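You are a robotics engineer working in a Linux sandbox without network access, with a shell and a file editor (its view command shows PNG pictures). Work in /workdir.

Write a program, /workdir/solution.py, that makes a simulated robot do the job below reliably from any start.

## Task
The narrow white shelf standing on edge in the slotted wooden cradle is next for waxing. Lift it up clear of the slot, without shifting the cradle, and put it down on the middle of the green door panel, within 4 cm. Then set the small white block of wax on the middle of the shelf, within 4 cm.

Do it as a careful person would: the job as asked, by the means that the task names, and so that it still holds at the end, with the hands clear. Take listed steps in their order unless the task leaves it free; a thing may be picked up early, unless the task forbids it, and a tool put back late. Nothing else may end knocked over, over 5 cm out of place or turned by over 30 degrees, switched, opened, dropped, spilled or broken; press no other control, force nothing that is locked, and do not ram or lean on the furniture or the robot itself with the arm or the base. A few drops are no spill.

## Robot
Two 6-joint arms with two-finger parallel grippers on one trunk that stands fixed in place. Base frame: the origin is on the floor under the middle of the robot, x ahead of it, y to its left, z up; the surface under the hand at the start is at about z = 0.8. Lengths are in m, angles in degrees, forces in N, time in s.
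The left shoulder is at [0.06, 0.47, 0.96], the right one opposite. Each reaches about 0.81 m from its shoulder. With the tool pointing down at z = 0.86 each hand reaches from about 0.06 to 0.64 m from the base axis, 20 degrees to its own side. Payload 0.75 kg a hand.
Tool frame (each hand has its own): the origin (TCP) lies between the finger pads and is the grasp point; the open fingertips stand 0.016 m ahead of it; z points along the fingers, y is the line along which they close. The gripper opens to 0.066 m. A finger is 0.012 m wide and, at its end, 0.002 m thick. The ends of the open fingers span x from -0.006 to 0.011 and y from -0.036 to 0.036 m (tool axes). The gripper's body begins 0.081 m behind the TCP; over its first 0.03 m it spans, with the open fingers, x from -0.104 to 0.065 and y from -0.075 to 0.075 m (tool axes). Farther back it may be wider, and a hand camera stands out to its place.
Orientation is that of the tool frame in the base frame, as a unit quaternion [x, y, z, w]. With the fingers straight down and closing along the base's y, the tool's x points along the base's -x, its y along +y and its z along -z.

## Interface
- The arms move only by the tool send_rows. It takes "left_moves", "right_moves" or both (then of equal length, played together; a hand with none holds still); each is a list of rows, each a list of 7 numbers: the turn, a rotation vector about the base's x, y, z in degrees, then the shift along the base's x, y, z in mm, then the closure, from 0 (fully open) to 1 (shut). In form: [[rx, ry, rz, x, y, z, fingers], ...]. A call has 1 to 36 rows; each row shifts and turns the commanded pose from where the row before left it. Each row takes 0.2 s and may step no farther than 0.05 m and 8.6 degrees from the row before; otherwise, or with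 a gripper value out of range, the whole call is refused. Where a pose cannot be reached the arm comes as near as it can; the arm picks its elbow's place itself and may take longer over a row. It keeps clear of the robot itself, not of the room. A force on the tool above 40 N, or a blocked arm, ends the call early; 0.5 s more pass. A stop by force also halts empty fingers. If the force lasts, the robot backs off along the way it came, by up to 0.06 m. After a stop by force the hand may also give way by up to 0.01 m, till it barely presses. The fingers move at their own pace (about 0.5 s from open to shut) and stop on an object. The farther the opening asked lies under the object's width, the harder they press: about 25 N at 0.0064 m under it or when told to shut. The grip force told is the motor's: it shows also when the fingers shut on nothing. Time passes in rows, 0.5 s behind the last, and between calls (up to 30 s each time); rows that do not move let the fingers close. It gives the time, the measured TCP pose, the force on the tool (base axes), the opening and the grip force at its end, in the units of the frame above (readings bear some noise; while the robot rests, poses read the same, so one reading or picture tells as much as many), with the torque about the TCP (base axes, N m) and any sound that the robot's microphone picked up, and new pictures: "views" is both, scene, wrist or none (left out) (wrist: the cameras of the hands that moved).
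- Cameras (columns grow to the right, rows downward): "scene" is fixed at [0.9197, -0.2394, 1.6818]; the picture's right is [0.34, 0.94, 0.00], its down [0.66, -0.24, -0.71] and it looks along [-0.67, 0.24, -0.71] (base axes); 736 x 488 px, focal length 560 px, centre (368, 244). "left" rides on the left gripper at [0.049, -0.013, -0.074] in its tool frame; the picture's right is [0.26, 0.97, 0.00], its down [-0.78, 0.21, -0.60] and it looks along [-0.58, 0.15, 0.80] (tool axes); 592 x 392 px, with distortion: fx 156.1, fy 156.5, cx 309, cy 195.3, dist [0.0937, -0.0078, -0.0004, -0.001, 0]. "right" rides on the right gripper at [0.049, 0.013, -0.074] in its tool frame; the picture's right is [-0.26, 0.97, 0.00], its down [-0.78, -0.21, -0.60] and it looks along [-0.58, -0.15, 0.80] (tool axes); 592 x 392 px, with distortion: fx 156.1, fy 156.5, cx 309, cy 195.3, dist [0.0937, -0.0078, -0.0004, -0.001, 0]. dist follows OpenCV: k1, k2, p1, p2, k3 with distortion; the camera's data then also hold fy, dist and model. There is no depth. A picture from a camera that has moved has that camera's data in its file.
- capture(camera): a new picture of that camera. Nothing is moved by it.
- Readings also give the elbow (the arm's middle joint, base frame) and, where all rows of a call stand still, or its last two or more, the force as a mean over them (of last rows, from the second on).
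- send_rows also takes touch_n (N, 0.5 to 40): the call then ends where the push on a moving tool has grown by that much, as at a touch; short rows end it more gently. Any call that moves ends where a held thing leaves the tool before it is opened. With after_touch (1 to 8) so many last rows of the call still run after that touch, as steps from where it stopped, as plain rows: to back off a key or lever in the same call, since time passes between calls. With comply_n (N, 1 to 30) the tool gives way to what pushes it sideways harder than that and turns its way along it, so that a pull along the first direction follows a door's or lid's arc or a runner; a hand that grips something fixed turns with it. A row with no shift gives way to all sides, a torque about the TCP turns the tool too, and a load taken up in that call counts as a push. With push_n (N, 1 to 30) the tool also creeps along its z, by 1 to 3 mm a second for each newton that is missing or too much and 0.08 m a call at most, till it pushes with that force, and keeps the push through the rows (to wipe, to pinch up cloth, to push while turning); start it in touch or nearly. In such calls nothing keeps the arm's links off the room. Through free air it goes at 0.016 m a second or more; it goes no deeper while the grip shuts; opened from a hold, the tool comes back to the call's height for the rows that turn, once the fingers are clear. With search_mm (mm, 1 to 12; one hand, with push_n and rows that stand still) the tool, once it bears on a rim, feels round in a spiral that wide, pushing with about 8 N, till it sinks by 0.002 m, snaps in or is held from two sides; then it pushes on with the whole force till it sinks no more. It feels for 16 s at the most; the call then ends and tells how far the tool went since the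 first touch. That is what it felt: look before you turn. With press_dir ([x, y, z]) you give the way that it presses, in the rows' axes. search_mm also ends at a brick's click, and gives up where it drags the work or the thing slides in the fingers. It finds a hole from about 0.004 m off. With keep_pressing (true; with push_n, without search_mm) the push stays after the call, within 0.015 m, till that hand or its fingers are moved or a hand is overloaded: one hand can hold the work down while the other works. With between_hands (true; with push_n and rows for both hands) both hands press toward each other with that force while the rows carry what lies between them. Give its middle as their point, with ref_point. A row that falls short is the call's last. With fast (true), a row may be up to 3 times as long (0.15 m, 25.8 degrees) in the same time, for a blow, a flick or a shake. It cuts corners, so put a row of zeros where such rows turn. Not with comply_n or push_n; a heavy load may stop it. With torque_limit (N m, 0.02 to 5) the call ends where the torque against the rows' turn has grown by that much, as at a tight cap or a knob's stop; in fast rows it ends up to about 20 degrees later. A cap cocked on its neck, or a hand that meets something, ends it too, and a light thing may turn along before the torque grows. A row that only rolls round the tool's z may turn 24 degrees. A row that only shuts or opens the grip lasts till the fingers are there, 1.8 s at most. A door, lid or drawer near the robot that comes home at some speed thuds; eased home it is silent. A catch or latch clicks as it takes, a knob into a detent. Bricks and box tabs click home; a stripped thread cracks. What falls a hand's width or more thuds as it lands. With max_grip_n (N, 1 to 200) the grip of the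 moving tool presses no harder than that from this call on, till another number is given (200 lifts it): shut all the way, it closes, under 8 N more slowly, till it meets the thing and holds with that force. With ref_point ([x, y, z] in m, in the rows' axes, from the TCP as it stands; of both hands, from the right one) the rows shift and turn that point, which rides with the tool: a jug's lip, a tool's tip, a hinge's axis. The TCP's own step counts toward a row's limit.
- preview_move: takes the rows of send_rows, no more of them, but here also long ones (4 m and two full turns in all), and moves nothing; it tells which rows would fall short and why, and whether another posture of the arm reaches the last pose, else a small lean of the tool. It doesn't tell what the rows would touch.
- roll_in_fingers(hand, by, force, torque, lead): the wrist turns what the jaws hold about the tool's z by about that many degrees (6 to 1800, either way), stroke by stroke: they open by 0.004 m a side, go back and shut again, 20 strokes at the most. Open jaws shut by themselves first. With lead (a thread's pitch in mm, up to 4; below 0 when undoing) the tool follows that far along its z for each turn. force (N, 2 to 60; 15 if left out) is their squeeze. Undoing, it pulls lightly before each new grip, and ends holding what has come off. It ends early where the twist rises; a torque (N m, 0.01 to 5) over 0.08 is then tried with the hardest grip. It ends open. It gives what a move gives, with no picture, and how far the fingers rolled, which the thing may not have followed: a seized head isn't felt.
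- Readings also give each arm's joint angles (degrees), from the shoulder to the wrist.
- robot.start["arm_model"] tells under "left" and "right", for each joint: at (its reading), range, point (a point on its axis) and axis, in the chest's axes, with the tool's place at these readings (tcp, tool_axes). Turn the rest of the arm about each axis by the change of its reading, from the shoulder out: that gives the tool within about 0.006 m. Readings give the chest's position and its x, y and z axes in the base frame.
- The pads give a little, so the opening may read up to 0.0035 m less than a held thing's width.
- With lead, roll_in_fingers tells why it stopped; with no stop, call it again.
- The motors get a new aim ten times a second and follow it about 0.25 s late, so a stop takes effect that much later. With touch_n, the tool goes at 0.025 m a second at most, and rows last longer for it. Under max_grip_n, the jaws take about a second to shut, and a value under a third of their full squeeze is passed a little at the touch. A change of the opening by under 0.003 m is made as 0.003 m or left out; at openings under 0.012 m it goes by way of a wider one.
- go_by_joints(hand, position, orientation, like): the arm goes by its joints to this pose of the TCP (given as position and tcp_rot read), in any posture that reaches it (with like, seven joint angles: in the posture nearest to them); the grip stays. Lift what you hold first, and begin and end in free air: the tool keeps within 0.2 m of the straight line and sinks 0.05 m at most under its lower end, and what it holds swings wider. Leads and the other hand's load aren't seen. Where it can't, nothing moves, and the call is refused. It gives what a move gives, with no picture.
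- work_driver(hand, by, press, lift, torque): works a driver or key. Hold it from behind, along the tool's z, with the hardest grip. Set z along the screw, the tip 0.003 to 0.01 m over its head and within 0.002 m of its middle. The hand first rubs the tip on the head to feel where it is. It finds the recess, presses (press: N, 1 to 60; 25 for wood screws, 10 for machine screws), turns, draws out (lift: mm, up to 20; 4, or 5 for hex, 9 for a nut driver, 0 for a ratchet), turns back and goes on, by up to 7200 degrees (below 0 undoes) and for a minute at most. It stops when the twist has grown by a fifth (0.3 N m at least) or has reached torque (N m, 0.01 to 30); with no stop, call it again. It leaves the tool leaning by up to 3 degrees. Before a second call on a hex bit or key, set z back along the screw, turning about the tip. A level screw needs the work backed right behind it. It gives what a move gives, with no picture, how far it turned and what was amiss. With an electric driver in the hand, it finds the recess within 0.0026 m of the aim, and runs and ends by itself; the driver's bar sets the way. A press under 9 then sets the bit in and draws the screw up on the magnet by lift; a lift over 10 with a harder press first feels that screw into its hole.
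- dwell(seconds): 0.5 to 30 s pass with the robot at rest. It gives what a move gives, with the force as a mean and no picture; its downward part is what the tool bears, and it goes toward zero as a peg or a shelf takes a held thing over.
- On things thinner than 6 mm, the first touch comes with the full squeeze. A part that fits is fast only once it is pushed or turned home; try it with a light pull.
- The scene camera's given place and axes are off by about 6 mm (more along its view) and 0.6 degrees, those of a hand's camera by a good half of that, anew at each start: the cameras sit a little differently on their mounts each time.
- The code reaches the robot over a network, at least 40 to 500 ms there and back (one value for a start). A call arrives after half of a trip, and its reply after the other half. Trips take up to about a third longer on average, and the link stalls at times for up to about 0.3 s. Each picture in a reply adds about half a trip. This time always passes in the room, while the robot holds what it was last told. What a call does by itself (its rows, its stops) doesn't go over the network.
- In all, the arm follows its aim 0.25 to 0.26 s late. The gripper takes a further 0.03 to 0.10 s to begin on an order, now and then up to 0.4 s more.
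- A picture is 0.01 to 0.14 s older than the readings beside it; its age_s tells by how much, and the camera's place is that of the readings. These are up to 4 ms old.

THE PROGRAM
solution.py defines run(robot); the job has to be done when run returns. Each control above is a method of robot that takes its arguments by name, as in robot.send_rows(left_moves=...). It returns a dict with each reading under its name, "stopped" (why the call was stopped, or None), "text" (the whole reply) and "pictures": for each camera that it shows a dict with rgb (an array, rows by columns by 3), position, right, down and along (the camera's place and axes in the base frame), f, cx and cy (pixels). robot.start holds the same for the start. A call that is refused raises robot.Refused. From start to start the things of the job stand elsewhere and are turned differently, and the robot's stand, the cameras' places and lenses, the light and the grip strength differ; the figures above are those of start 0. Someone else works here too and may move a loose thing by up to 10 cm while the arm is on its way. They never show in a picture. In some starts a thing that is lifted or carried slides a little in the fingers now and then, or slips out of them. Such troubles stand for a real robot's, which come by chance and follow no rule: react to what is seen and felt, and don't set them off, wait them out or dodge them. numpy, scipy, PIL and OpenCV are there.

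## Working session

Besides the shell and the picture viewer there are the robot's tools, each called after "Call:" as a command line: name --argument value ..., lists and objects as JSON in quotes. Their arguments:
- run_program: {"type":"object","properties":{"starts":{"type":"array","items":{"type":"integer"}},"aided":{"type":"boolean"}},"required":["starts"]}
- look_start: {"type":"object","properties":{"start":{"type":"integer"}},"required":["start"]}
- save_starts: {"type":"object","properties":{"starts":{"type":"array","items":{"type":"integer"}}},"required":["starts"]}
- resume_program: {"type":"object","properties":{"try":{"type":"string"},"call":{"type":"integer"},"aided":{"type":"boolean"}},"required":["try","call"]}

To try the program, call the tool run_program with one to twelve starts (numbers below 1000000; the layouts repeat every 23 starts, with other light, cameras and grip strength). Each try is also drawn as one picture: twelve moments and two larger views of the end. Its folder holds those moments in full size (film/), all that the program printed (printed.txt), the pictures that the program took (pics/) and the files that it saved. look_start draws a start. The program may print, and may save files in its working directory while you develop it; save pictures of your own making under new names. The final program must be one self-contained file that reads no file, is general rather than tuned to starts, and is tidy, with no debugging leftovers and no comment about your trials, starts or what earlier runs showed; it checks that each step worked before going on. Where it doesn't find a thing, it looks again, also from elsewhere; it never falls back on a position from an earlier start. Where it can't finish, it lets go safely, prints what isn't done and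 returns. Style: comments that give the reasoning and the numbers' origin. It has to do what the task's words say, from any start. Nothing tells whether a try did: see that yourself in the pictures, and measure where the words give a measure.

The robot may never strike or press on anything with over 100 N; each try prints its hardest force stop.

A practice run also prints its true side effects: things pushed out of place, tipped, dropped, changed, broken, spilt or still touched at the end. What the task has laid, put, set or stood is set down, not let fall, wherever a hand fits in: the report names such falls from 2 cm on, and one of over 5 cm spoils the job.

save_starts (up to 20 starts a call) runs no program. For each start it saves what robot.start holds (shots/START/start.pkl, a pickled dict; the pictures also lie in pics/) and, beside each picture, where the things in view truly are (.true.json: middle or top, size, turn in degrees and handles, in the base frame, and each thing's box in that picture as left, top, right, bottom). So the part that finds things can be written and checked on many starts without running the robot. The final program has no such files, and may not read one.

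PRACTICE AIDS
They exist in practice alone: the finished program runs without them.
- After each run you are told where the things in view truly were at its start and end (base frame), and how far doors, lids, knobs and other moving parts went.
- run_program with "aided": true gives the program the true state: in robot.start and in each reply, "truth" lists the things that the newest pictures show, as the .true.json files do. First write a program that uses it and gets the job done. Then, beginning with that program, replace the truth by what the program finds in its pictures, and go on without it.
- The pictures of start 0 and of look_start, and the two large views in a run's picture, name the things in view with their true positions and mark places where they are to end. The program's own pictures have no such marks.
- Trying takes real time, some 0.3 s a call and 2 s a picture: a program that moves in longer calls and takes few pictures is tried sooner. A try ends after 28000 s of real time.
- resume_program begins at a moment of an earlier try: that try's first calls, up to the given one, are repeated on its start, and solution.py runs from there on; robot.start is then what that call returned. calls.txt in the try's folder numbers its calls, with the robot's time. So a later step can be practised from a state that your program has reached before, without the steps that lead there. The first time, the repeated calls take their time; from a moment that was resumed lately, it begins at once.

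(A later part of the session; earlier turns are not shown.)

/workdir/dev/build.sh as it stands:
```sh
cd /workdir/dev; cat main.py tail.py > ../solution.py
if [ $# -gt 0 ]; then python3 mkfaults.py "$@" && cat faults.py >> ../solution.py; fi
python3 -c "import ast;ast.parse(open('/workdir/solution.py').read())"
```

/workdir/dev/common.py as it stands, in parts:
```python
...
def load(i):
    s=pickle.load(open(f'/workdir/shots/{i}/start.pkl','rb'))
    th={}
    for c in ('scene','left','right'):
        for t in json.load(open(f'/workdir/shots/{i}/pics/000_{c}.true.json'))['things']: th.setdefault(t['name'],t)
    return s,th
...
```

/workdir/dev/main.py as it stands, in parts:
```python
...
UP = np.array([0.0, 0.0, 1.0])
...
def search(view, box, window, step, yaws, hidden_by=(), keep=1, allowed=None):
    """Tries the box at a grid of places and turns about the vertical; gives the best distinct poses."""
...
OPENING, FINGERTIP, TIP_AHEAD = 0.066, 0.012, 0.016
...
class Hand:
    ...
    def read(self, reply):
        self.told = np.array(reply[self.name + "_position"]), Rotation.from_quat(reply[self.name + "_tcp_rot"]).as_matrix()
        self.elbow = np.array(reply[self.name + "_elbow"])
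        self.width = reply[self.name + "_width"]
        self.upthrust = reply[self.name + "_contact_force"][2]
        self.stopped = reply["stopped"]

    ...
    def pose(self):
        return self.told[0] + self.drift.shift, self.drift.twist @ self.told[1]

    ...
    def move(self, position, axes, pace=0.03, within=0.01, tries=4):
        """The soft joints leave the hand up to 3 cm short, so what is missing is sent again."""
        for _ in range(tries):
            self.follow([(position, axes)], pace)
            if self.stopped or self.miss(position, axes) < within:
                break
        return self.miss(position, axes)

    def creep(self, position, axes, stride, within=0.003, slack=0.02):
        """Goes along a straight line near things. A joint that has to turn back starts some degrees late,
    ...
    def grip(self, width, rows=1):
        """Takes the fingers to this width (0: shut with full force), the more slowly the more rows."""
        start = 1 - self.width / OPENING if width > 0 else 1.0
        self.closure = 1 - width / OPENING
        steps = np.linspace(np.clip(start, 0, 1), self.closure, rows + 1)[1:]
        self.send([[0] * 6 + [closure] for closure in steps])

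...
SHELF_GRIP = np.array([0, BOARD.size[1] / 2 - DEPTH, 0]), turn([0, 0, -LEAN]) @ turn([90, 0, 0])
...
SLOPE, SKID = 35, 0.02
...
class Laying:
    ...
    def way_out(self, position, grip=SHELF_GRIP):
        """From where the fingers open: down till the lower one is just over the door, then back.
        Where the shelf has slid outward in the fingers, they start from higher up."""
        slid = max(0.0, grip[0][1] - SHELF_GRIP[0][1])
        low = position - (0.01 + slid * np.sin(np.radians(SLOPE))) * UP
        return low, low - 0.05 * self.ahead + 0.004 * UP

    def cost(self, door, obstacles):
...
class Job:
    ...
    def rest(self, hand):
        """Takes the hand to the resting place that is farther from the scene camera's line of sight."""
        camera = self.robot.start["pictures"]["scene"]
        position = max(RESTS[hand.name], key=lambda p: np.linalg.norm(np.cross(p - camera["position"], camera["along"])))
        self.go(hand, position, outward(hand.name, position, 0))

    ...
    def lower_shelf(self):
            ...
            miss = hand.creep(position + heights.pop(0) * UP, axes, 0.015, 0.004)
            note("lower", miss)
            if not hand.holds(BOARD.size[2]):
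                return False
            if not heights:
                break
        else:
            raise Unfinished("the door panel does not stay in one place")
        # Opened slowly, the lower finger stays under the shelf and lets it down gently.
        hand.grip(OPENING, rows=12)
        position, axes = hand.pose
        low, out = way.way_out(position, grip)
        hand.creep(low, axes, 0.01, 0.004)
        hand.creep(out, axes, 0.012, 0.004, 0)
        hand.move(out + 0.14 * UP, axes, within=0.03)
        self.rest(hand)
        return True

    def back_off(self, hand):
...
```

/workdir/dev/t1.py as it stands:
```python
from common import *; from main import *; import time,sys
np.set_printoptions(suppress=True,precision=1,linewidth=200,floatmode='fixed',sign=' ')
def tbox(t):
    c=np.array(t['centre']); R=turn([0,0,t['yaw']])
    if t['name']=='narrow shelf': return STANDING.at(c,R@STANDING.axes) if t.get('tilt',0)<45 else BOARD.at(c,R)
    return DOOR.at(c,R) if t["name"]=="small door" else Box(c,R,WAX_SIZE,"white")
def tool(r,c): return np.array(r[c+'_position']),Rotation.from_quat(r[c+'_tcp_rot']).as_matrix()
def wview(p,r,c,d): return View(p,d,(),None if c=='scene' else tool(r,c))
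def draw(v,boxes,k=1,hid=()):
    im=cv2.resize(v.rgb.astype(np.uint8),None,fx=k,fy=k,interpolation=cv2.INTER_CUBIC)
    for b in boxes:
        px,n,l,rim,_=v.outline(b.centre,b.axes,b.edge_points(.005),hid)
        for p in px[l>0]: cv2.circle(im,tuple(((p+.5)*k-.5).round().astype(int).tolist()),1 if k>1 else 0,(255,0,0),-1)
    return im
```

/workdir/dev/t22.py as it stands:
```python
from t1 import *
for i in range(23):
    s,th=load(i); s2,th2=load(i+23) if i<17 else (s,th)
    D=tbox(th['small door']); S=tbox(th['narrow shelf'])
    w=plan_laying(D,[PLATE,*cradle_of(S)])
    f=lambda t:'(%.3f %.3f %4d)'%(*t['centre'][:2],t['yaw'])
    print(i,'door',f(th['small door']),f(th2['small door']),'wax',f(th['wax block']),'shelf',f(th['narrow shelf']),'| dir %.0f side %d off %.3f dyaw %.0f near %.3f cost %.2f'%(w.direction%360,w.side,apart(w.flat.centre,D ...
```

```bash
cd /workdir; ls runs/012_start44 runs/012_start44/film; grep -n 'lower_shelf' runs/012_start4[1-9]/my.txt runs/012_start5*/my.txt | awk '$0 ~ /w0.06[0-5]/' | cut -c1-150 | head -30
```

```text
runs/012_start44:
calls.txt
film
film.png
log.pkl
my.txt
pics
printed.txt
solution.py

runs/012_start44/film:
00_0s.png
01_6s.png
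02_33s.png
03_43s.png
04_52s.png
05_59s.png
06_75s.png
07_84s.png
08_105s.png
09_120s.png
10_140s.png
11_141s.png
runs/012_start41/my.txt:54:        #44 lower_shelf left t63 p[0.3146, -0.1653, 0.8759] w0.0658 F[-1.6, 3.3, -0.8]
runs/012_start41/my.txt:55:        #45 lower_shelf left t64 p[0.3149, -0.1664, 0.8705] w0.0658 F[-1.2, -2.0, 3.9]
runs/012_start41/my.txt:56:        #46 lower_shelf left t65 p[0.3147, -0.1657, 0.8646] w0.0658 F[-2.0, 7.5, 2.7]
runs/012_start41/my.txt:57:        #47 lower_shelf left t66 p[0.3058, -0.164, 0.8578] w0.0658 F[2.1, -10.6, 0.0]
runs/012_start41/my.txt:58:        #48 lower_shelf left t67 p[0.2947, -0.1642, 0.8545] w0.0658 F[3.3, -19.4, -6.6]
runs/012_start41/my.txt:59:        #49 lower_shelf left t68 p[0.284, -0.166, 0.8622] w0.0655 F[4.1, -25.9, -8.8]
runs/012_start41/my.txt:60:        #50 lower_shelf left t69 p[0.2724, -0.1657, 0.8678] w0.0655 F[4.0, -26.2, -8.8]
runs/012_start41/my.txt:61:        #51 lower_shelf left t70 p[0.2649, -0.166, 0.8703] w0.0655 F[4.2, -27.7, -8.7]
runs/012_start41/my.txt:62:        #52 lower_shelf left t72 p[0.2655, -0.1715, 1.0045] w0.0655 F[0.3, -0.8, -7.1]
runs/012_start42/my.txt:58:        #50 lower_shelf left t69 p[0.3237, -0.1999, 0.8564] w0.0658 F[0.6, -8.2, 5.4]
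runs/012_start42/my.txt:59:        #51 lower_shelf left t70 p[0.3238, -0.2003, 0.8561] w0.0653 F[-6.1, 24.6, 10.0]
runs/012_start42/my.txt:60:        #52 lower_shelf left t71 p[0.3234, -0.2003, 0.8557] w0.0647 F[-2.7, 14.2, 9.9]
runs/012_start42/my.txt:61:        #53 lower_shelf left t72 p[0.3234, -0.2004, 0.8555] w0.0645 F[-4.7, 21.0, 15.1]
runs/012_start42/my.txt:62:        #54 lower_shelf left t73 p[0.3205, -0.1962, 0.8557] w0.0637 F[7.8, -20.9, 11.9]
runs/012_start42/my.txt:63:        #55 lower_shelf left t74 p[0.3141, -0.1945, 0.8558] w0.0634 F[8.6, -18.4, 13.8]
runs/012_start42/my.txt:64:        #56 lower_shelf left t75 p[0.303, -0.1937, 0.8559] w0.0634 F[8.7, -19.7, 15.0]
runs/012_start42/my.txt:65:        #57 lower_shelf left t76 p[0.3022, -0.1935, 0.8556] w0.0634 F[8.2, -17.5, 14.6]
runs/012_start42/my.txt:66:        #58 lower_shelf left t77 p[0.302, -0.1935, 0.8556] w0.0634 F[8.7, -16.9, 14.7]
runs/012_start42/my.txt:67:        #59 lower_shelf left t78 p[0.3018, -0.1934, 0.8556] w0.0632 F[7.8, -15.7, 15.4]
runs/012_start42/my.txt:68:        #60 lower_shelf left t79 p[0.3017, -0.1934, 0.8556] w0.0632 F[7.0, -13.5, 16.5]
runs/012_start42/my.txt:69:        #61 lower_shelf left t80 p[0.3016, -0.1934, 0.8556] w0.0632 F[7.6, -13.6, 16.0]
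runs/012_start42/my.txt:70:        #62 lower_shelf left t81 p[0.3015, -0.1934, 0.8555] w0.0632 F[7.1, -13.2, 15.5]
runs/012_start42/my.txt:71:        #63 lower_shelf left t81 p[0.3014, -0.1934, 0.8555] w0.0632 F[6.7, -11.5, 16.4]
runs/012_start42/my.txt:72:        #64 lower_shelf left t82 p[0.3012, -0.1934, 0.8555] w0.0632 F[6.6, -10.9, 17.1]
runs/012_start42/my.txt:73:        #65 lower_shelf left t83 p[0.3011, -0.1934, 0.8555] w0.0632 F[6.4, -10.3, 15.8]
runs/012_start43/my.txt:56:        #47 lower_shelf left t69 p[0.2913, -0.1195, 0.8748] w0.0659 F[-2.1, 4.9, 2.0]
runs/012_start43/my.txt:57:        #48 lower_shelf left t70 p[0.2916, -0.1187, 0.8693] w0.0659 F[-0.1, -3.6, 3.2]
runs/012_start43/my.txt:58:        #49 lower_shelf left t71 p[0.2914, -0.1183, 0.8583] w0.0659 F[-1.7, 6.1, 3.7]
runs/012_start43/my.txt:59:        #50 lower_shelf left t72 p[0.2892, -0.1178, 0.8569] w0.0644 F[7.0, -16.9, 0.0]
runs/012_start43/my.txt:60:        #51 lower_shelf left t73 p[0.2786, -0.1163, 0.857] w0.0644 F[5.2, -7.3, -0.5]
```

View /workdir/runs/012_start44/film.png

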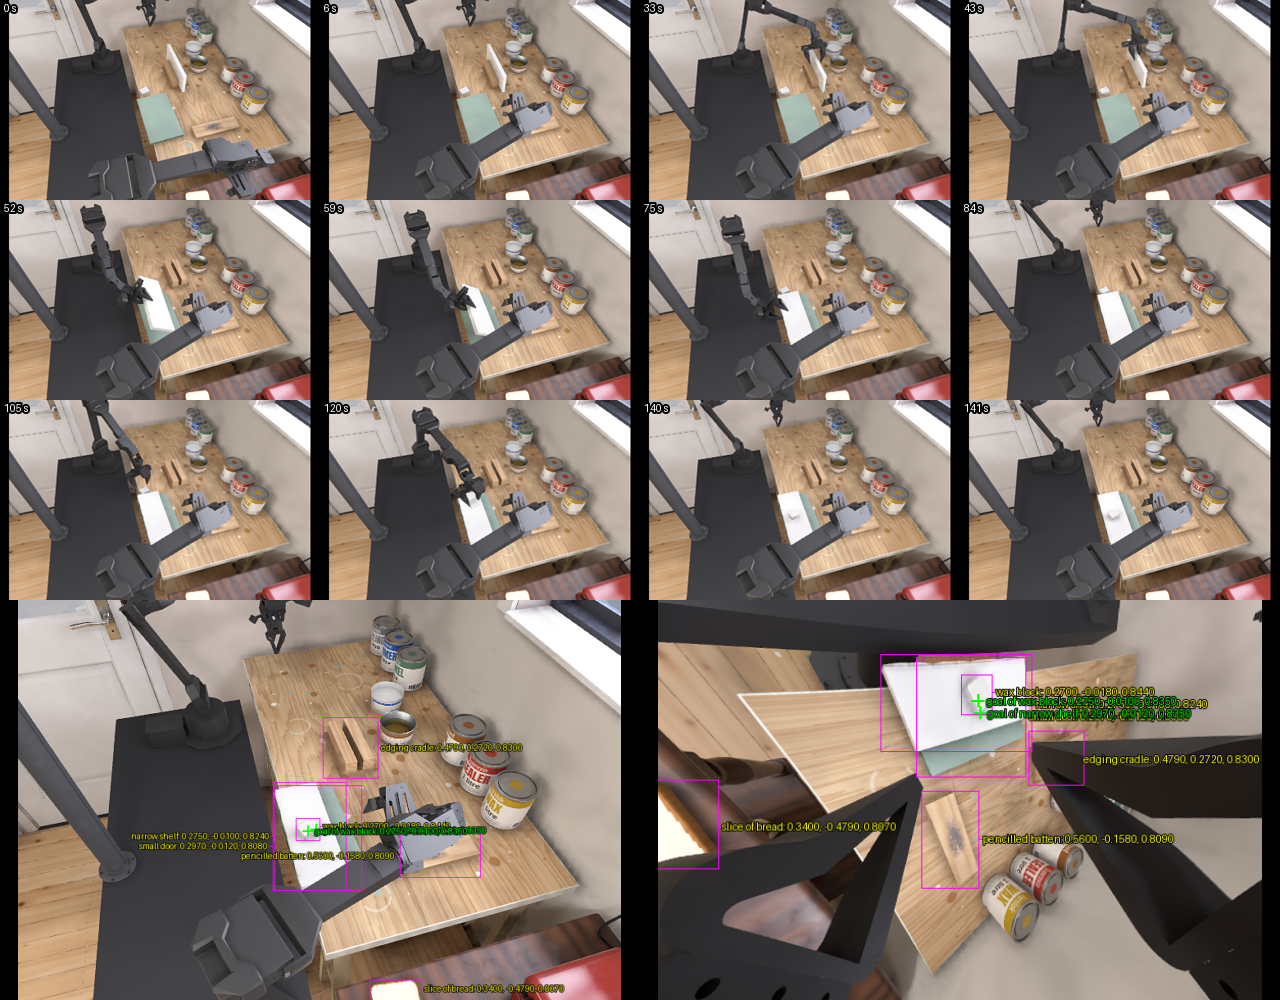

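```bash
cd /workdir; sed -n '/^held/,/^measured/p' runs/012_start42/my.txt | cut -c1-150 | head -60; cat > dev/t30.py <<'E'
import sys,re,os,numpy as np,pickle
for run in sys.argv[1:]:
    log=pickle.load(open(run+'/log.pkl','rb')); txt=open(run+'/my.txt').read()
    R=[r for t,r in log if t=='lower_shelf' and 'call' in r and 'left_moves' in r['call']]
    if not R: continue
    k=next(i for i,r in enumerate(R) if r['left_width']>.05)
    P=np.array([r['left_position'] for r in R[k-1:]])*1000; F=np.array([r['left_contact_force'][2] for r in R[k-1:]]); W=np.array([r['left_width'] for r in R[k-1:]])*1000
    h=re.findall(r'^held <(\S+) (\S+) .*?> <(\S+) (\S+) (\S+) y(\S+) t(\S+),(\S+)> \S+ \S+ \[(.*?)\]',txt,re.M)[-1]
    f=re.search(r'^flat <(\S+) (\S+) \S+ y(\S+) .*> 0\.[5-9]',txt,re.M)
    d=P[-2,:2]-P[1,:2]; u=-d/np.linalg.norm(d)
    e=(np.array([float(f[1]),float(f[2])])-np.array([float(h[2]),float(h[3])]))*1000
    print(os.path.basename(run).ljust(12),'grip',h[8].ljust(17),'z0 %.0f dz'%P[0,2],' '.join('%3.0f'%(z-P[0,2]) for z in P[1:-1,2][:11]).ljust(44),'back %.0f Fmax %4.1f wmin %.1f skid %3.0f n%d'%(np.linalg.norm(d),F.max(),W[1:].min(),e@u,len(P)))
E
python3 dev/t30.py runs/009* runs/01[012]*
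```

```text
held <0.349 -0.219 0.808 y90.1 t0.0,0.0> <0.337 -0.222 0.940 y71.1 t1.2,31.2> 0.8539 0.9106 [8.0 33.8 0.5] [2.7 1.9 1.8]
        #36 lower_shelf left t53 p[0.3156, -0.2063, 0.9433] w0.0156 F[-5.4, 33.1, -3.8]
        #37 lower_shelf left t54 p[0.3138, -0.205, 0.9279] w0.0156 F[1.2, -9.6, 0.1]
        #38 lower_shelf left t56 p[0.318, -0.2036, 0.9196] w0.0156 F[0.5, -5.1, 1.4]
        #39 lower_shelf left t57 p[0.3189, -0.2035, 0.9047] w0.0156 F[0.3, -4.6, 1.4]
        #40 lower_shelf left t58 p[0.3198, -0.2026, 0.8963] w0.0156 F[-0.6, -5.1, 1.6]
lower 0.0006962
      T41 shelf[0.339, -0.216, 0.871, -105.0, 54]
   guesses (0.8477, 0.6448, 0.6487, 0.8478, 0.8475, 0.8464, 0.8475)
held <0.349 -0.219 0.808 y90.1 t0.0,0.0> <0.343 -0.216 0.874 y74.6 t-0.1,33.9> 0.8478 0.8281 [6.8 33.7 3.8] [3.8 2.2 2.0]
        #43 lower_shelf left t60 p[0.3208, -0.2032, 0.8835] w0.0156 F[-7.2, 26.2, 2.9]
        #44 lower_shelf left t61 p[0.3215, -0.2058, 0.8824] w0.0156 F[-7.4, 25.4, 4.4]
        #45 lower_shelf left t62 p[0.322, -0.2068, 0.8817] w0.0156 F[-5.7, 18.9, 7.2]
        #46 lower_shelf left t63 p[0.3219, -0.2071, 0.8815] w0.0156 F[-0.8, -8.3, 6.8]
        #47 lower_shelf left t63 p[0.321, -0.2067, 0.8804] w0.0159 F[-1.5, 5.8, 6.4]
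        #48 lower_shelf left t64 p[0.3198, -0.2062, 0.8787] w0.0161 F[-0.7, -6.3, 6.5]
lower 0.003263
        #49 lower_shelf left t68 p[0.3229, -0.1984, 0.8574] w0.0660 F[-1.1, -0.6, 3.3]
        #50 lower_shelf left t69 p[0.3237, -0.1999, 0.8564] w0.0658 F[0.6, -8.2, 5.4]
        #51 lower_shelf left t70 p[0.3238, -0.2003, 0.8561] w0.0653 F[-6.1, 24.6, 10.0]
        #52 lower_shelf left t71 p[0.3234, -0.2003, 0.8557] w0.0647 F[-2.7, 14.2, 9.9]
        #53 lower_shelf left t72 p[0.3234, -0.2004, 0.8555] w0.0645 F[-4.7, 21.0, 15.1]
        #54 lower_shelf left t73 p[0.3205, -0.1962, 0.8557] w0.0637 F[7.8, -20.9, 11.9]
        #55 lower_shelf left t74 p[0.3141, -0.1945, 0.8558] w0.0634 F[8.6, -18.4, 13.8]
        #56 lower_shelf left t75 p[0.303, -0.1937, 0.8559] w0.0634 F[8.7, -19.7, 15.0]
        #57 lower_shelf left t76 p[0.3022, -0.1935, 0.8556] w0.0634 F[8.2, -17.5, 14.6]
        #58 lower_shelf left t77 p[0.302, -0.1935, 0.8556] w0.0634 F[8.7, -16.9, 14.7]
        #59 lower_shelf left t78 p[0.3018, -0.1934, 0.8556] w0.0632 F[7.8, -15.7, 15.4]
        #60 lower_shelf left t79 p[0.3017, -0.1934, 0.8556] w0.0632 F[7.0, -13.5, 16.5]
        #61 lower_shelf left t80 p[0.3016, -0.1934, 0.8556] w0.0632 F[7.6, -13.6, 16.0]
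        #62 lower_shelf left t81 p[0.3015, -0.1934, 0.8555] w0.0632 F[7.1, -13.2, 15.5]
        #63 lower_shelf left t81 p[0.3014, -0.1934, 0.8555] w0.0632 F[6.7, -11.5, 16.4]
        #64 lower_shelf left t82 p[0.3012, -0.1934, 0.8555] w0.0632 F[6.6, -10.9, 17.1]
        #65 lower_shelf left t83 p[0.3011, -0.1934, 0.8555] w0.0632 F[6.4, -10.3, 15.8]
        #66 lower_shelf left t85 p[0.2606, -0.1793, 0.9243] w0.0660 F[0.3, 1.4, -8.4]
        #67 lower_shelf left t86 p[0.2714, -0.1908, 0.9901] w0.0660 F[-0.6, -1.0, -7.8]
        #68 rest left t91 p[0.2997, 0.4593, 1.1404] w0.0660 F[-8.5, -0.3, -10.8]
        #69 rest left t92 p[0.3004, 0.4615, 1.1043] w0.0660 F[2.1, -1.5, 6.2]
      T70 shelf[0.359, -0.221, 0.824, -108.0, 90] door[0.344, -0.22, 0.808, -90.0, 0]
flat <0.363 -0.220 0.824 y71.8 t0.0,0.0> 0.8408
measured <0.349 -0.219 0.808 y90.1 t0.0,0.0> <0.363 -0.220 0.824 y71.8 t0.0,0.0> 0.01421 0.8057
009_start0   grip -9.4 42.4 -0.4    z0 881 dz  -0 -13 -18 -19 -18 -10 -10                  back 50 Fmax  5.7 wmin 65.7 skid  -0 n9
009_start10  grip 10.3 34.3 5.9     z0 880 dz -11 -18 -23 -24 -25 -25 -26 -21 -19          back 51 Fmax  8.2 wmin 65.0 skid  -3 n11
009_start12  grip -1.2 45.0 1.4     z0 881 dz  -2  -9 -16 -27 -26 -15 -13 -14              back 49 Fmax  4.6 wmin 65.9 skid  -5 n10
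009_start14  grip -13.6 57.1 -4.1   z0 886 dz -23 -25 -25 -24 -24 -19 -18                  back 50 Fmax  4.0 wmin 65.1 skid  -9 n9
009_start15  grip 15.3 22.4 4.1     z0 873 dz  -1  -8 -13 -22 -13  -5  -6                  back 49 Fmax  2.5 wmin 66.0 skid  -4 n9
009_start18  grip 8.8 31.2 3.1      z0 878 dz  -1 -10 -13 -21 -21  -6  -6                  back 50 Fmax  3.4 wmin 65.9 skid  -2 n9
009_start22  grip -3.0 38.1 0.6     z0 880 dz  -1 -10 -14 -20 -21  -9  -9                  back 49 Fmax  4.4 wmin 65.7 skid  -6 n9
009_start4   grip 15.8 19.5 3.0     z0 871 dz -10 -17 -19 -20 -20 -20 -20 -20 -18          back 52 Fmax  6.1 wmin 64.6 skid   2 n11
009_start5   grip -2.6 34.5 0.6     z0 874 dz -19 -19 -19 -19 -19 -19 -19 -19 -19 -19 -19  back 65 Fmax 13.3 wmin 64.0 skid   8 n18
009_start6   grip -5.6 34.0 7.7     z0 880 dz  -3  -5 -11 -14 -16 -15  -9                  back 47 Fmax  2.9 wmin 65.5 skid   0 n9
009_start7   grip 5.8 36.8 -2.1     z0 877 dz  -0 -12 -15 -21 -14  -8  -7                  back 49 Fmax  3.5 wmin 65.5 skid   2 n9
009_start9   grip 27.6 40.7 -14.3   z0 892 dz  -9 -19 -24 -24 -22 -18 -17                  back 50 Fmax  8.5 wmin 65.5 skid  -4 n9
010_start1   grip 8.4 56.7 -3.5     z0 881 dz   3   5   4  -0 -14 -22 -23 -26 -26 -20 -16  back 50 Fmax  3.8 wmin 65.3 skid -18 n13
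010_start11  grip -8.7 40.5 -0.6    z0 879 dz   0  -4 -17 -18 -17 -18 -19 -13  -9  -9      back 49 Fmax  3.8 wmin 66.1 skid   2 n12
010_start16  grip 9.3 34.9 1.4      z0 878 dz -12 -19 -22 -22 -22 -22 -23 -20              back 52 Fmax  6.2 wmin 65.4 skid  -3 n10
010_start17  grip 0.0 35.0 0.0      z0 877 dz -10 -18 -21 -24 -24 -21 -16                  back 49 Fmax  5.7 wmin 65.3 skid  27 n9
010_start19  grip 1.8 19.9 6.4      z0 872 dz -17 -17 -17 -17 -18 -17 -17 -17 -17 -17 -17  back 60 Fmax 15.1 wmin 63.6 skid  17 n19
010_start2   grip 2.7 34.5 -1.3     z0 875 dz  -1  -8  -9 -21 -21 -18   1  -6              back 50 Fmax  4.2 wmin 65.3 skid  -9 n10
010_start20  grip 9.3 27.5 3.1      z0 876 dz -10 -16 -18 -18 -19 -18 -17 -16              back 49 Fmax  5.0 wmin 64.7 skid   2 n10
010_start23  grip -8.7 34.3 1.1     z0 877 dz  -1 -10 -14 -19 -14  -8  -4                  back 50 Fmax  4.0 wmin 66.0 skid  -6 n9
010_start25  grip -3.5 50.5 3.3     z0 889 dz  -4  -8 -17 -24 -30 -30 -30 -26 -18          back 51 Fmax  3.8 wmin 64.8 skid   2 n11
010_start6   grip -3.4 27.6 0.4     z0 872 dz  -1  -7 -12 -13 -11  -9  -9 -13 -12 -11  -9  back 53 Fmax  3.9 wmin 65.3 skid   4 n13
010_start8   grip -4.5 51.3 -1.5    z0 884 dz  -2 -12 -23 -27 -30 -21 -18 -17              back 50 Fmax  3.3 wmin 65.9 skid  -4 n10
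011_start1   grip -0.2 64.8 -6.5    z0 888 dz  -3  -8 -18 -28 -33 -33 -33 -30 -27          back 50 Fmax  3.8 wmin 64.8 skid  -6 n11
011_start17  grip -8.8 47.0 -10.0   z0 875 dz -13 -20 -22 -22 -22 -23 -23 -23 -23 -23 -23  back 59 Fmax 13.7 wmin 64.0 skid  13 n20
011_start20  grip 9.1 33.8 3.5      z0 879 dz  -7 -14 -18 -21 -20 -13                      back 46 Fmax  5.4 wmin 66.1 skid  -1 n8
011_start26  grip 19.7 48.5 -1.4    z0 886 dz  -6 -15 -24 -33 -29 -18 -19 -19              back 50 Fmax  6.7 wmin 65.6 skid  -4 n10
011_start27  grip 8.0 18.3 6.8      z0 872 dz   1  -5  -9 -16 -20  -7  -6  -5              back 49 Fmax  4.5 wmin 65.9 skid   9 n10
011_start28  grip 5.7 41.1 0.4      z0 880 dz -16 -22 -26 -26 -26 -26 -26 -33 -33 -33 -32  back 49 Fmax  7.0 wmin 64.3 skid   6 n15
011_start29  grip 2.0 38.2 -2.1     z0 877 dz  -1  -9 -11 -10 -11 -11 -11                  back 50 Fmax  3.5 wmin 65.8 skid   3 n9
011_start30  grip 7.8 28.8 -0.5     z0 873 dz  -0 -14 -19 -22 -12  -8  -7                  back 51 Fmax  5.7 wmin 65.9 skid  -6 n9
011_start31  grip 3.4 39.1 3.4      z0 882 dz  -2  -2 -16 -27 -28 -10 -11 -10              back 50 Fmax  2.3 wmin 65.5 skid   0 n10
011_start32  grip -11.6 39.0 -6.5   z0 884 dz  -6 -15 -19 -19 -19 -18 -14                  back 50 Fmax  4.2 wmin 65.1 skid   8 n9
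011_start33  grip 14.0 26.9 7.1     z0 878 dz -14 -21 -22 -22 -22 -22 -25 -24 -21          back 50 Fmax  8.8 wmin 64.8 skid  -1 n11
011_start9   grip -6.0 30.9 -12.6   z0 885 dz  -8 -17 -20 -20 -20 -18 -14                  back 50 Fmax  7.5 wmin 65.2 skid   4 n9
012_start41  grip 3.1 33.8 1.1      z0 877 dz  -2  -7 -13 -20 -23 -15 -10  -7              back 50 Fmax  3.9 wmin 65.5 skid   0 n10
012_start42  grip 6.8 33.7 3.8      z0 879 dz -21 -22 -23 -23 -23 -23 -23 -23 -23 -23 -23  back 65 Fmax 17.1 wmin 63.2 skid  20 n20
012_start43  grip 8.0 45.7 -1.6     z0 882 dz  -7 -13 -24 -25 -25 -23 -24 -23 -21          back 49 Fmax  5.1 wmin 64.4 skid  -2 n11
012_start44  grip 7.7 26.8 9.7      z0 880 dz  -4 -13 -12 -15 -15 -14  -8  -8  -9  -7      back 52 Fmax  5.9 wmin 63.8 skid -20 n12
012_start45  grip 3.5 41.5 -3.1     z0 879 dz  -1 -17 -18 -23 -23 -16 -10                  back 50 Fmax  5.6 wmin 65.1 skid  -3 n9
012_start46  grip 0.9 32.6 -1.7     z0 874 dz  -1 -18 -17 -17 -16 -16 -14 -10 -10  -5  -7  back 51 Fmax  7.8 wmin 66.0 skid  -1 n14
012_start47  grip -15.4 56.1 -6.0   z0 884 dz  -2  -6 -14 -24 -26 -26 -26 -26 -33 -26 -18  back 51 Fmax  4.2 wmin 64.6 skid  -8 n13
012_start48  grip -7.0 47.2 -2.0    z0 880 dz -22 -22 -22 -22 -22 -22 -22 -22 -22 -14 -16  back 56 Fmax  5.4 wmin 65.9 skid   8 n15
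012_start49  grip -1.1 55.0 7.0     z0 881 dz   0  -6 -18 -26 -27 -16 -17 -17              back 50 Fmax  3.8 wmin 66.1 skid  -8 n10
012_start50  grip 13.7 12.7 3.3     z0 865 dz -13 -13 -13 -13 -14 -14 -14 -14 -14 -14 -14  back 62 Fmax 13.6 wmin 63.8 skid  10 n18
012_start51  grip -2.9 34.9 -0.6    z0 877 dz -23 -22 -22 -23 -23 -23 -22 -22 -22 -22 -22  back 65 Fmax 13.9 wmin 63.5 skid  10 n19
```

```bash
cd /workdir/dev; python3 - <<'E'
s=open('main.py').read()
def rep(a,b):
    global s
    assert s.count(a)==1,(s.count(a),a)
    s=s.replace(a,b)
rep('''        """From where the fingers open: down till the lower one is just over the door, then back.
        Where the shelf has slid outward in the fingers, they start from higher up."""
        slid = max(0.0, grip[0][1] - SHELF_GRIP[0][1])
        low = position - (0.01 + slid * np.sin(np.radians(SLOPE))) * UP
        return low, low - 0.05 * self.ahead + 0.004 * UP
''','''        """From where the fingers open: down till the lower one is 5 mm over the door, then back.
        The nearer to its edge they hold the shelf, the higher up they start."""
        low = position - (0.016 + 0.35 * (grip[0][1] - SHELF_GRIP[0][1])) * UP
        return low, low - 0.05 * self.ahead + 0.004 * UP
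''')
rep('''        # Opened slowly, the lower finger stays under the shelf and lets it down gently.
        hand.grip(OPENING, rows=12)
        position, axes = hand.pose
        low, out = way.way_out(position, grip)
        hand.creep(low, axes, 0.01, 0.004)
        hand.creep(out, axes, 0.012, 0.004, 0)
        hand.move(out + 0.14 * UP, axes, within=0.03)
        self.rest(hand)
        return True
''','''        self.release_shelf(*way.way_out(hand.pose[0], grip))
        return True

    def release_shelf(self, low, out):
        """Opened slowly, the lower finger stays under the shelf and lets it down gently."""
        hand = self.left
        hand.grip(OPENING, rows=12)
        axes = hand.pose[1]
        hand.creep(low, axes, 0.01, 0.004)
        for rise in (0, 0.006, 0.012):   # a finger that rubs on the door sticks there
            if hand.creep(out + rise * UP, axes, 0.012, 0.004, 0) < 0.012:
                break
        hand.move(out + 0.14 * UP, axes, within=0.03)
        self.rest(hand)
''')
open('main.py','w').write(s)
E
sed -i "s/t=='lower_shelf'/t in ('lower_shelf','release_shelf')/" t30.py; python3 t22.py | cut -d'|' -f2 | cut -c1-70; sh build.sh
```

```text
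 dir 0 side 1 off 0.000 dyaw 0 near 0.285 cost 0.50 ['slice of bread',
 dir 0 side 1 off 0.000 dyaw 0 near 0.335 cost 0.06 
 dir 340 side 1 off 0.000 dyaw -20 near 0.234 cost 0.67 
 dir 260 side -1 off 0.018 dyaw -5 near 0.197 cost 1.38 
 dir 355 side 1 off 0.000 dyaw -5 near 0.269 cost 0.58 
 dir 340 side 1 off 0.000 dyaw -20 near 0.234 cost 0.67 
 dir 5 side 1 off 0.000 dyaw -0 near 0.242 cost 1.26 
 dir 0 side 1 off 0.000 dyaw 0 near 0.285 cost 0.50 
 dir 0 side 1 off 0.000 dyaw 0 near 0.335 cost 0.00 
 dir 259 side -1 off 0.018 dyaw -10 near 0.201 cost 1.01 
 dir 0 side 1 off 0.000 dyaw 0 near 0.285 cost 0.50 
 dir 0 side 1 off 0.000 dyaw 0 near 0.285 cost 0.50 
 dir 265 side -1 off 0.000 dyaw 0 near 0.259 cost 0.45 
 dir 340 side 1 off 0.018 dyaw -20 near 0.202 cost 2.15 
 dir 340 side 1 off 0.016 dyaw -20 near 0.210 cost 1.80 
 dir 0 side 1 off 0.000 dyaw 0 near 0.285 cost 0.50 
 dir 0 side 1 off 0.000 dyaw 0 near 0.335 cost 0.00 
 dir 0 side 1 off 0.000 dyaw 0 near 0.285 cost 0.50 
 dir 0 side 1 off 0.000 dyaw 0 near 0.285 cost 0.50 
 dir 340 side 1 off 0.000 dyaw -20 near 0.234 cost 0.67 
 dir 358 side 1 off 0.000 dyaw 0 near 0.260 cost 0.88 
 dir 2 side 1 off 0.000 dyaw 0 near 0.231 cost 1.26 
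 dir 1 side 1 off 0.000 dyaw -0 near 0.261 cost 0.88 
```

Call:
run_program --starts '[40,42,44,52,53,54,55,56,57,58,59,60]' --aided true

```text
start 40: the program ran to its end; ended at 153 s after 100 calls; force stops 0; side effects: none; picture: runs/013_start40/film.png
truly, at the start (base frame, m): narrow shelf middle [0.48, 0.199, 0.878], turned -90.0 degrees; small door middle [0.345, -0.151, 0.808], turned -90.0 degrees; wax block middle [0.283, 0.108, 0.812], turned -85.0 degrees; edging cradle middle [0.48, 0.199, 0.83], turned -90.0 degrees; pot of worktop oil middle [0.65, 0.229, 0.833], turned -90.0 degrees; pencilled batten middle [0.56, -0.231, 0.809], turned 180.0 degrees; paint pot middle [0.68, 0.42, 0.833], turned -90.0 degrees
truly, at the end (base frame, m): narrow shelf middle [0.332, -0.155, 0.824], turned -91.0 degrees; small door middle [0.345, -0.151, 0.808], turned -90.0 degrees; wax block middle [0.336, -0.151, 0.844], turned -127.0 degrees; slice of bread middle [0.34, -0.529, 0.807]; pencilled batten middle [0.56, -0.231, 0.809], turned 180.0 degrees; slice of bread middle [0.349, -0.669, 0.807]; edging cradle middle [0.477, 0.199, 0.83], turned -90.0 degrees

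start 42: the program ran to its end; ended at 135 s after 93 calls; force stops 0; side effects: none; picture: runs/013_start42/film.png
truly, at the start (base frame, m): narrow shelf middle [0.48, 0.13, 0.878], turned -90.0 degrees; small door middle [0.345, -0.22, 0.808], turned -90.0 degrees; wax block middle [0.353, 0.094, 0.812], turned 71.0 degrees; edging cradle middle [0.48, 0.13, 0.83], turned -90.0 degrees; pot of worktop oil middle [0.65, 0.16, 0.833], turned -90.0 degrees
truly, at the end (base frame, m): narrow shelf middle [0.348, -0.225, 0.824], turned -111.0 degrees; small door middle [0.345, -0.22, 0.808], turned -90.0 degrees; wax block middle [0.353, -0.224, 0.844], turned 39.0 degrees; slice of bread middle [0.34, -0.529, 0.807]; pencilled batten middle [0.56, -0.3, 0.809], turned 180.0 degrees; slice of bread middle [0.349, -0.669, 0.807]; sandwich press plate middle [0.673, -0.7, 0.893], turned to -0.0 degrees (shut 0.0, open 100.0)
truly, parts that move: sandwich press plate turns from 0 (shut) to 100 (open) degrees: -0 at the start, -0 to -0 on the way, -0 at the end

start 44: the program ran to its end; ended at 170 s after 101 calls; force stops 0; side effects: none; picture: runs/013_start44/film.png
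truly, at the start (base frame, m): narrow shelf middle [0.48, 0.272, 0.878], turned -90.0 degrees; small door middle [0.297, -0.012, 0.808], turned 92.0 degrees; wax block middle [0.262, 0.186, 0.812], turned -162.0 degrees; slice of bread middle [0.34, -0.479, 0.807]; slice of bread middle [0.35, -0.619, 0.807]; sandwich press plate middle [0.673, -0.65, 0.893], turned to -0.0 degrees (shut 0.0, open 100.0); edging cradle middle [0.48, 0.272, 0.83], turned -90.0 degrees; sandwich press middle [0.696, -0.65, 0.834], turned -90.0 degrees; pencilled batten middle [0.56, -0.158, 0.809], turned -180.0 degrees; side plate middle [0.36, -0.83, 0.81], turned -180.0 degrees; pot of worktop oil middle [0.65, 0.302, 0.833], turned -90.0 degrees
truly, at the end (base frame, m): narrow shelf middle [0.275, -0.009, 0.824], turned -90.0 degrees; small door middle [0.297, -0.012, 0.808], turned 92.0 degrees; wax block middle [0.272, -0.018, 0.844], turned -157.0 degrees; pencilled batten middle [0.56, -0.158, 0.809], turned -180.0 degrees; slice of bread middle [0.34, -0.479, 0.807]; edging cradle middle [0.479, 0.272, 0.83], turned -90.0 degrees
truly, parts that move: sandwich press plate turns from 0 (shut) to 100 (open) degrees: -0 at the start, -0 to -0 on the way, -0 at the end

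start 52: the program ran to its end; ended at 141 s after 97 calls; force stops 0; side effects: none; picture: runs/013_start52/film.png
truly, at the start (base frame, m): narrow shelf middle [0.48, 0.251, 0.878], turned -90.0 degrees; small door middle [0.316, -0.121, 0.808], turned 95.0 degrees; wax block middle [0.426, 0.094, 0.812], turned 123.0 degrees; edging cradle middle [0.48, 0.251, 0.83], turned -90.0 degrees; pencilled batten middle [0.56, -0.179, 0.809], turned -180.0 degrees
truly, at the end (base frame, m): narrow shelf middle [0.304, -0.12, 0.824], turned -86.0 degrees; small door middle [0.316, -0.121, 0.808], turned 95.0 degrees; wax block middle [0.31, -0.124, 0.844], turned 23.0 degrees; slice of bread middle [0.34, -0.479, 0.807]; pencilled batten middle [0.56, -0.179, 0.809], turned -180.0 degrees; slice of bread middle [0.35, -0.619, 0.807]; edging cradle middle [0.482, 0.251, 0.83], turned -90.0 degrees

start 53: the program ran to its end; ended at 138 s after 89 calls; force stops 0; side effects: none; picture: runs/013_start53/film.png
truly, at the start (base frame, m): narrow shelf middle [0.48, 0.235, 0.878], turned -90.0 degrees; small door middle [0.345, -0.115, 0.808], turned -90.0 degrees; wax block middle [0.366, 0.104, 0.812], turned 92.0 degrees; edging cradle middle [0.48, 0.235, 0.83], turned -90.0 degrees; pencilled batten middle [0.56, -0.195, 0.809], turned -180.0 degrees
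truly, at the end (base frame, m): narrow shelf middle [0.34, -0.118, 0.824], turned -91.0 degrees; small door middle [0.345, -0.115, 0.808], turned -90.0 degrees; wax block middle [0.358, -0.116, 0.844], turned 51.0 degrees; slice of bread middle [0.34, -0.529, 0.807]; pencilled batten middle [0.56, -0.195, 0.809], turned -180.0 degrees; edging cradle middle [0.484, 0.235, 0.83], turned -90.0 degrees; slice of bread middle [0.35, -0.669, 0.807]

start 54: the program ran to its end; ended at 133 s after 95 calls; force stops 0; side effects: none; picture: runs/013_start54/film.png
truly, at the start (base frame, m): narrow shelf middle [0.53, 0.243, 0.878], turned -90.0 degrees; small door middle [0.395, -0.107, 0.808], turned -90.0 degrees; wax block middle [0.364, 0.103, 0.812], turned 177.0 degrees; edging cradle middle [0.53, 0.243, 0.83], turned -90.0 degrees; pencilled batten middle [0.61, -0.187, 0.809], turned 180.0 degrees
truly, at the end (base frame, m): narrow shelf middle [0.385, -0.106, 0.824], turned -92.0 degrees; small door middle [0.395, -0.107, 0.808], turned -90.0 degrees; wax block middle [0.379, -0.1, 0.844], turned 135.0 degrees; slice of bread middle [0.39, -0.529, 0.807]; pencilled batten middle [0.61, -0.187, 0.809], turned 180.0 degrees; edging cradle middle [0.532, 0.243, 0.83], turned -90.0 degrees; slice of bread middle [0.399, -0.669, 0.807]

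start 55: the program ran to its end; ended at 161 s after 116 calls; force stops 0; side effects: none; picture: runs/013_start55/film.png
truly, at the start (base frame, m): narrow shelf middle [0.48, 0.23, 0.878], turned -90.0 degrees; small door middle [0.352, -0.03, 0.808], turned -1.0 degrees; wax block middle [0.359, 0.215, 0.812], turned 19.0 degrees; edging cradle middle [0.48, 0.23, 0.83], turned -90.0 degrees; pencilled batten middle [0.56, -0.2, 0.809], turned -180.0 degrees; pot of worktop oil middle [0.65, 0.26, 0.833], turned -90.0 degrees
truly, at the end (base frame, m): narrow shelf middle [0.368, -0.028, 0.824], turned -16.0 degrees; small door middle [0.352, -0.03, 0.808], turned -1.0 degrees; wax block middle [0.364, -0.045, 0.844], turned 29.0 degrees; pencilled batten middle [0.56, -0.2, 0.809], turned -180.0 degrees; slice of bread middle [0.34, -0.529, 0.807]; edging cradle middle [0.48, 0.23, 0.83], turned -90.0 degrees

start 56: the program ran to its end; ended at 134 s after 92 calls; force stops 0; side effects: none; picture: runs/013_start56/film.png
truly, at the start (base frame, m): narrow shelf middle [0.48, 0.261, 0.878], turned -90.0 degrees; small door middle [0.345, -0.089, 0.808], turned -90.0 degrees; wax block middle [0.37, 0.143, 0.812], turned -160.0 degrees; pencilled batten middle [0.56, -0.169, 0.809], turned -180.0 degrees; edging cradle middle [0.48, 0.261, 0.83], turned -90.0 degrees
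truly, at the end (base frame, m): narrow shelf middle [0.338, -0.091, 0.824], turned -91.0 degrees; small door middle [0.345, -0.089, 0.808], turned -90.0 degrees; wax block middle [0.328, -0.098, 0.844], turned 116.0 degrees; pencilled batten middle [0.56, -0.169, 0.809], turned -180.0 degrees; slice of bread middle [0.34, -0.529, 0.807]; edging cradle middle [0.482, 0.261, 0.83], turned -90.0 degrees

start 57: the program ran to its end; ended at 149 s after 92 calls; force stops 0; side effects: none; picture: runs/013_start57/film.png
truly, at the start (base frame, m): narrow shelf middle [0.48, 0.231, 0.878], turned -90.0 degrees; small door middle [0.345, -0.119, 0.808], turned -90.0 degrees; wax block middle [0.349, 0.249, 0.812], turned 28.0 degrees; edging cradle middle [0.48, 0.231, 0.83], turned -90.0 degrees; pencilled batten middle [0.56, -0.199, 0.809], turned -180.0 degrees
truly, at the end (base frame, m): narrow shelf middle [0.337, -0.116, 0.824], turned -100.0 degrees; small door middle [0.344, -0.119, 0.808], turned -90.0 degrees; wax block middle [0.336, -0.107, 0.844], turned -65.0 degrees; slice of bread middle [0.34, -0.529, 0.807]; pencilled batten middle [0.56, -0.199, 0.809], turned -180.0 degrees; edging cradle middle [0.479, 0.231, 0.83], turned -90.0 degrees; slice of bread middle [0.35, -0.669, 0.807]

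start 58: the program ran to its end; ended at 232 s after 130 calls; force stops 0; side effects: none; picture: runs/013_start58/film.png
truly, at the start (base frame, m): narrow shelf middle [0.489, 0.22, 0.878], turned -90.0 degrees; small door middle [0.424, -0.037, 0.808], turned 175.0 degrees; wax block middle [0.36, 0.117, 0.812], turned -97.0 degrees; edging cradle middle [0.489, 0.22, 0.83], turned -90.0 degrees; pot of worktop oil middle [0.659, 0.25, 0.833], turned -90.0 degrees; pencilled batten middle [0.569, -0.21, 0.809], turned -180.0 degrees
truly, at the end (base frame, m): narrow shelf middle [0.428, -0.028, 0.824], turned -3.0 degrees; small door middle [0.424, -0.037, 0.808], turned 175.0 degrees; wax block middle [0.438, -0.029, 0.844], turned -54.0 degrees; pencilled batten middle [0.569, -0.21, 0.809], turned -180.0 degrees; slice of bread middle [0.39, -0.479, 0.807]; tin of wax middle [0.819, -0.135, 0.862], turned -87.0 degrees; edging cradle middle [0.49, 0.22, 0.83], turned -90.0 degrees

start 59: the program ran to its end; ended at 141 s after 93 calls; force stops 0; side effects: none; picture: runs/013_start59/film.png
truly, at the start (base frame, m): narrow shelf middle [0.43, 0.12, 0.878], turned -90.0 degrees; small door middle [0.295, -0.23, 0.808], turned -90.0 degrees; wax block middle [0.337, -0.026, 0.812], turned 166.0 degrees; edging cradle middle [0.43, 0.12, 0.83], turned -90.0 degrees; pencilled batten middle [0.51, -0.31, 0.809], turned -180.0 degrees; pot of worktop oil middle [0.6, 0.15, 0.833], turned -90.0 degrees
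truly, at the end (base frame, m): narrow shelf middle [0.316, -0.232, 0.824], turned -107.0 degrees; small door middle [0.295, -0.23, 0.808], turned -90.0 degrees; wax block middle [0.308, -0.231, 0.844], turned 130.0 degrees; slice of bread middle [0.34, -0.579, 0.807]; pencilled batten middle [0.51, -0.31, 0.809], turned -180.0 degrees; slice of bread middle [0.35, -0.719, 0.807]

start 60: the program ran to its end; ended at 135 s after 96 calls; force stops 0; side effects: none; picture: runs/013_start60/film.png
truly, at the start (base frame, m): narrow shelf middle [0.44, 0.12, 0.878], turned -90.0 degrees; small door middle [0.305, -0.23, 0.808], turned -90.0 degrees; wax block middle [0.295, 0.05, 0.812], turned -111.0 degrees; edging cradle middle [0.44, 0.12, 0.83], turned -90.0 degrees; pencilled batten middle [0.52, -0.31, 0.809], turned -180.0 degrees; pot of worktop oil middle [0.61, 0.15, 0.833], turned -90.0 degrees
truly, at the end (base frame, m): narrow shelf middle [0.3, -0.229, 0.824], turned -107.0 degrees; small door middle [0.304, -0.23, 0.808], turned -90.0 degrees; wax block middle [0.305, -0.222, 0.844], turned -135.0 degrees; slice of bread middle [0.34, -0.579, 0.807]; pencilled batten middle [0.52, -0.31, 0.809], turned -180.0 degrees; slice of bread middle [0.35, -0.719, 0.807]
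```

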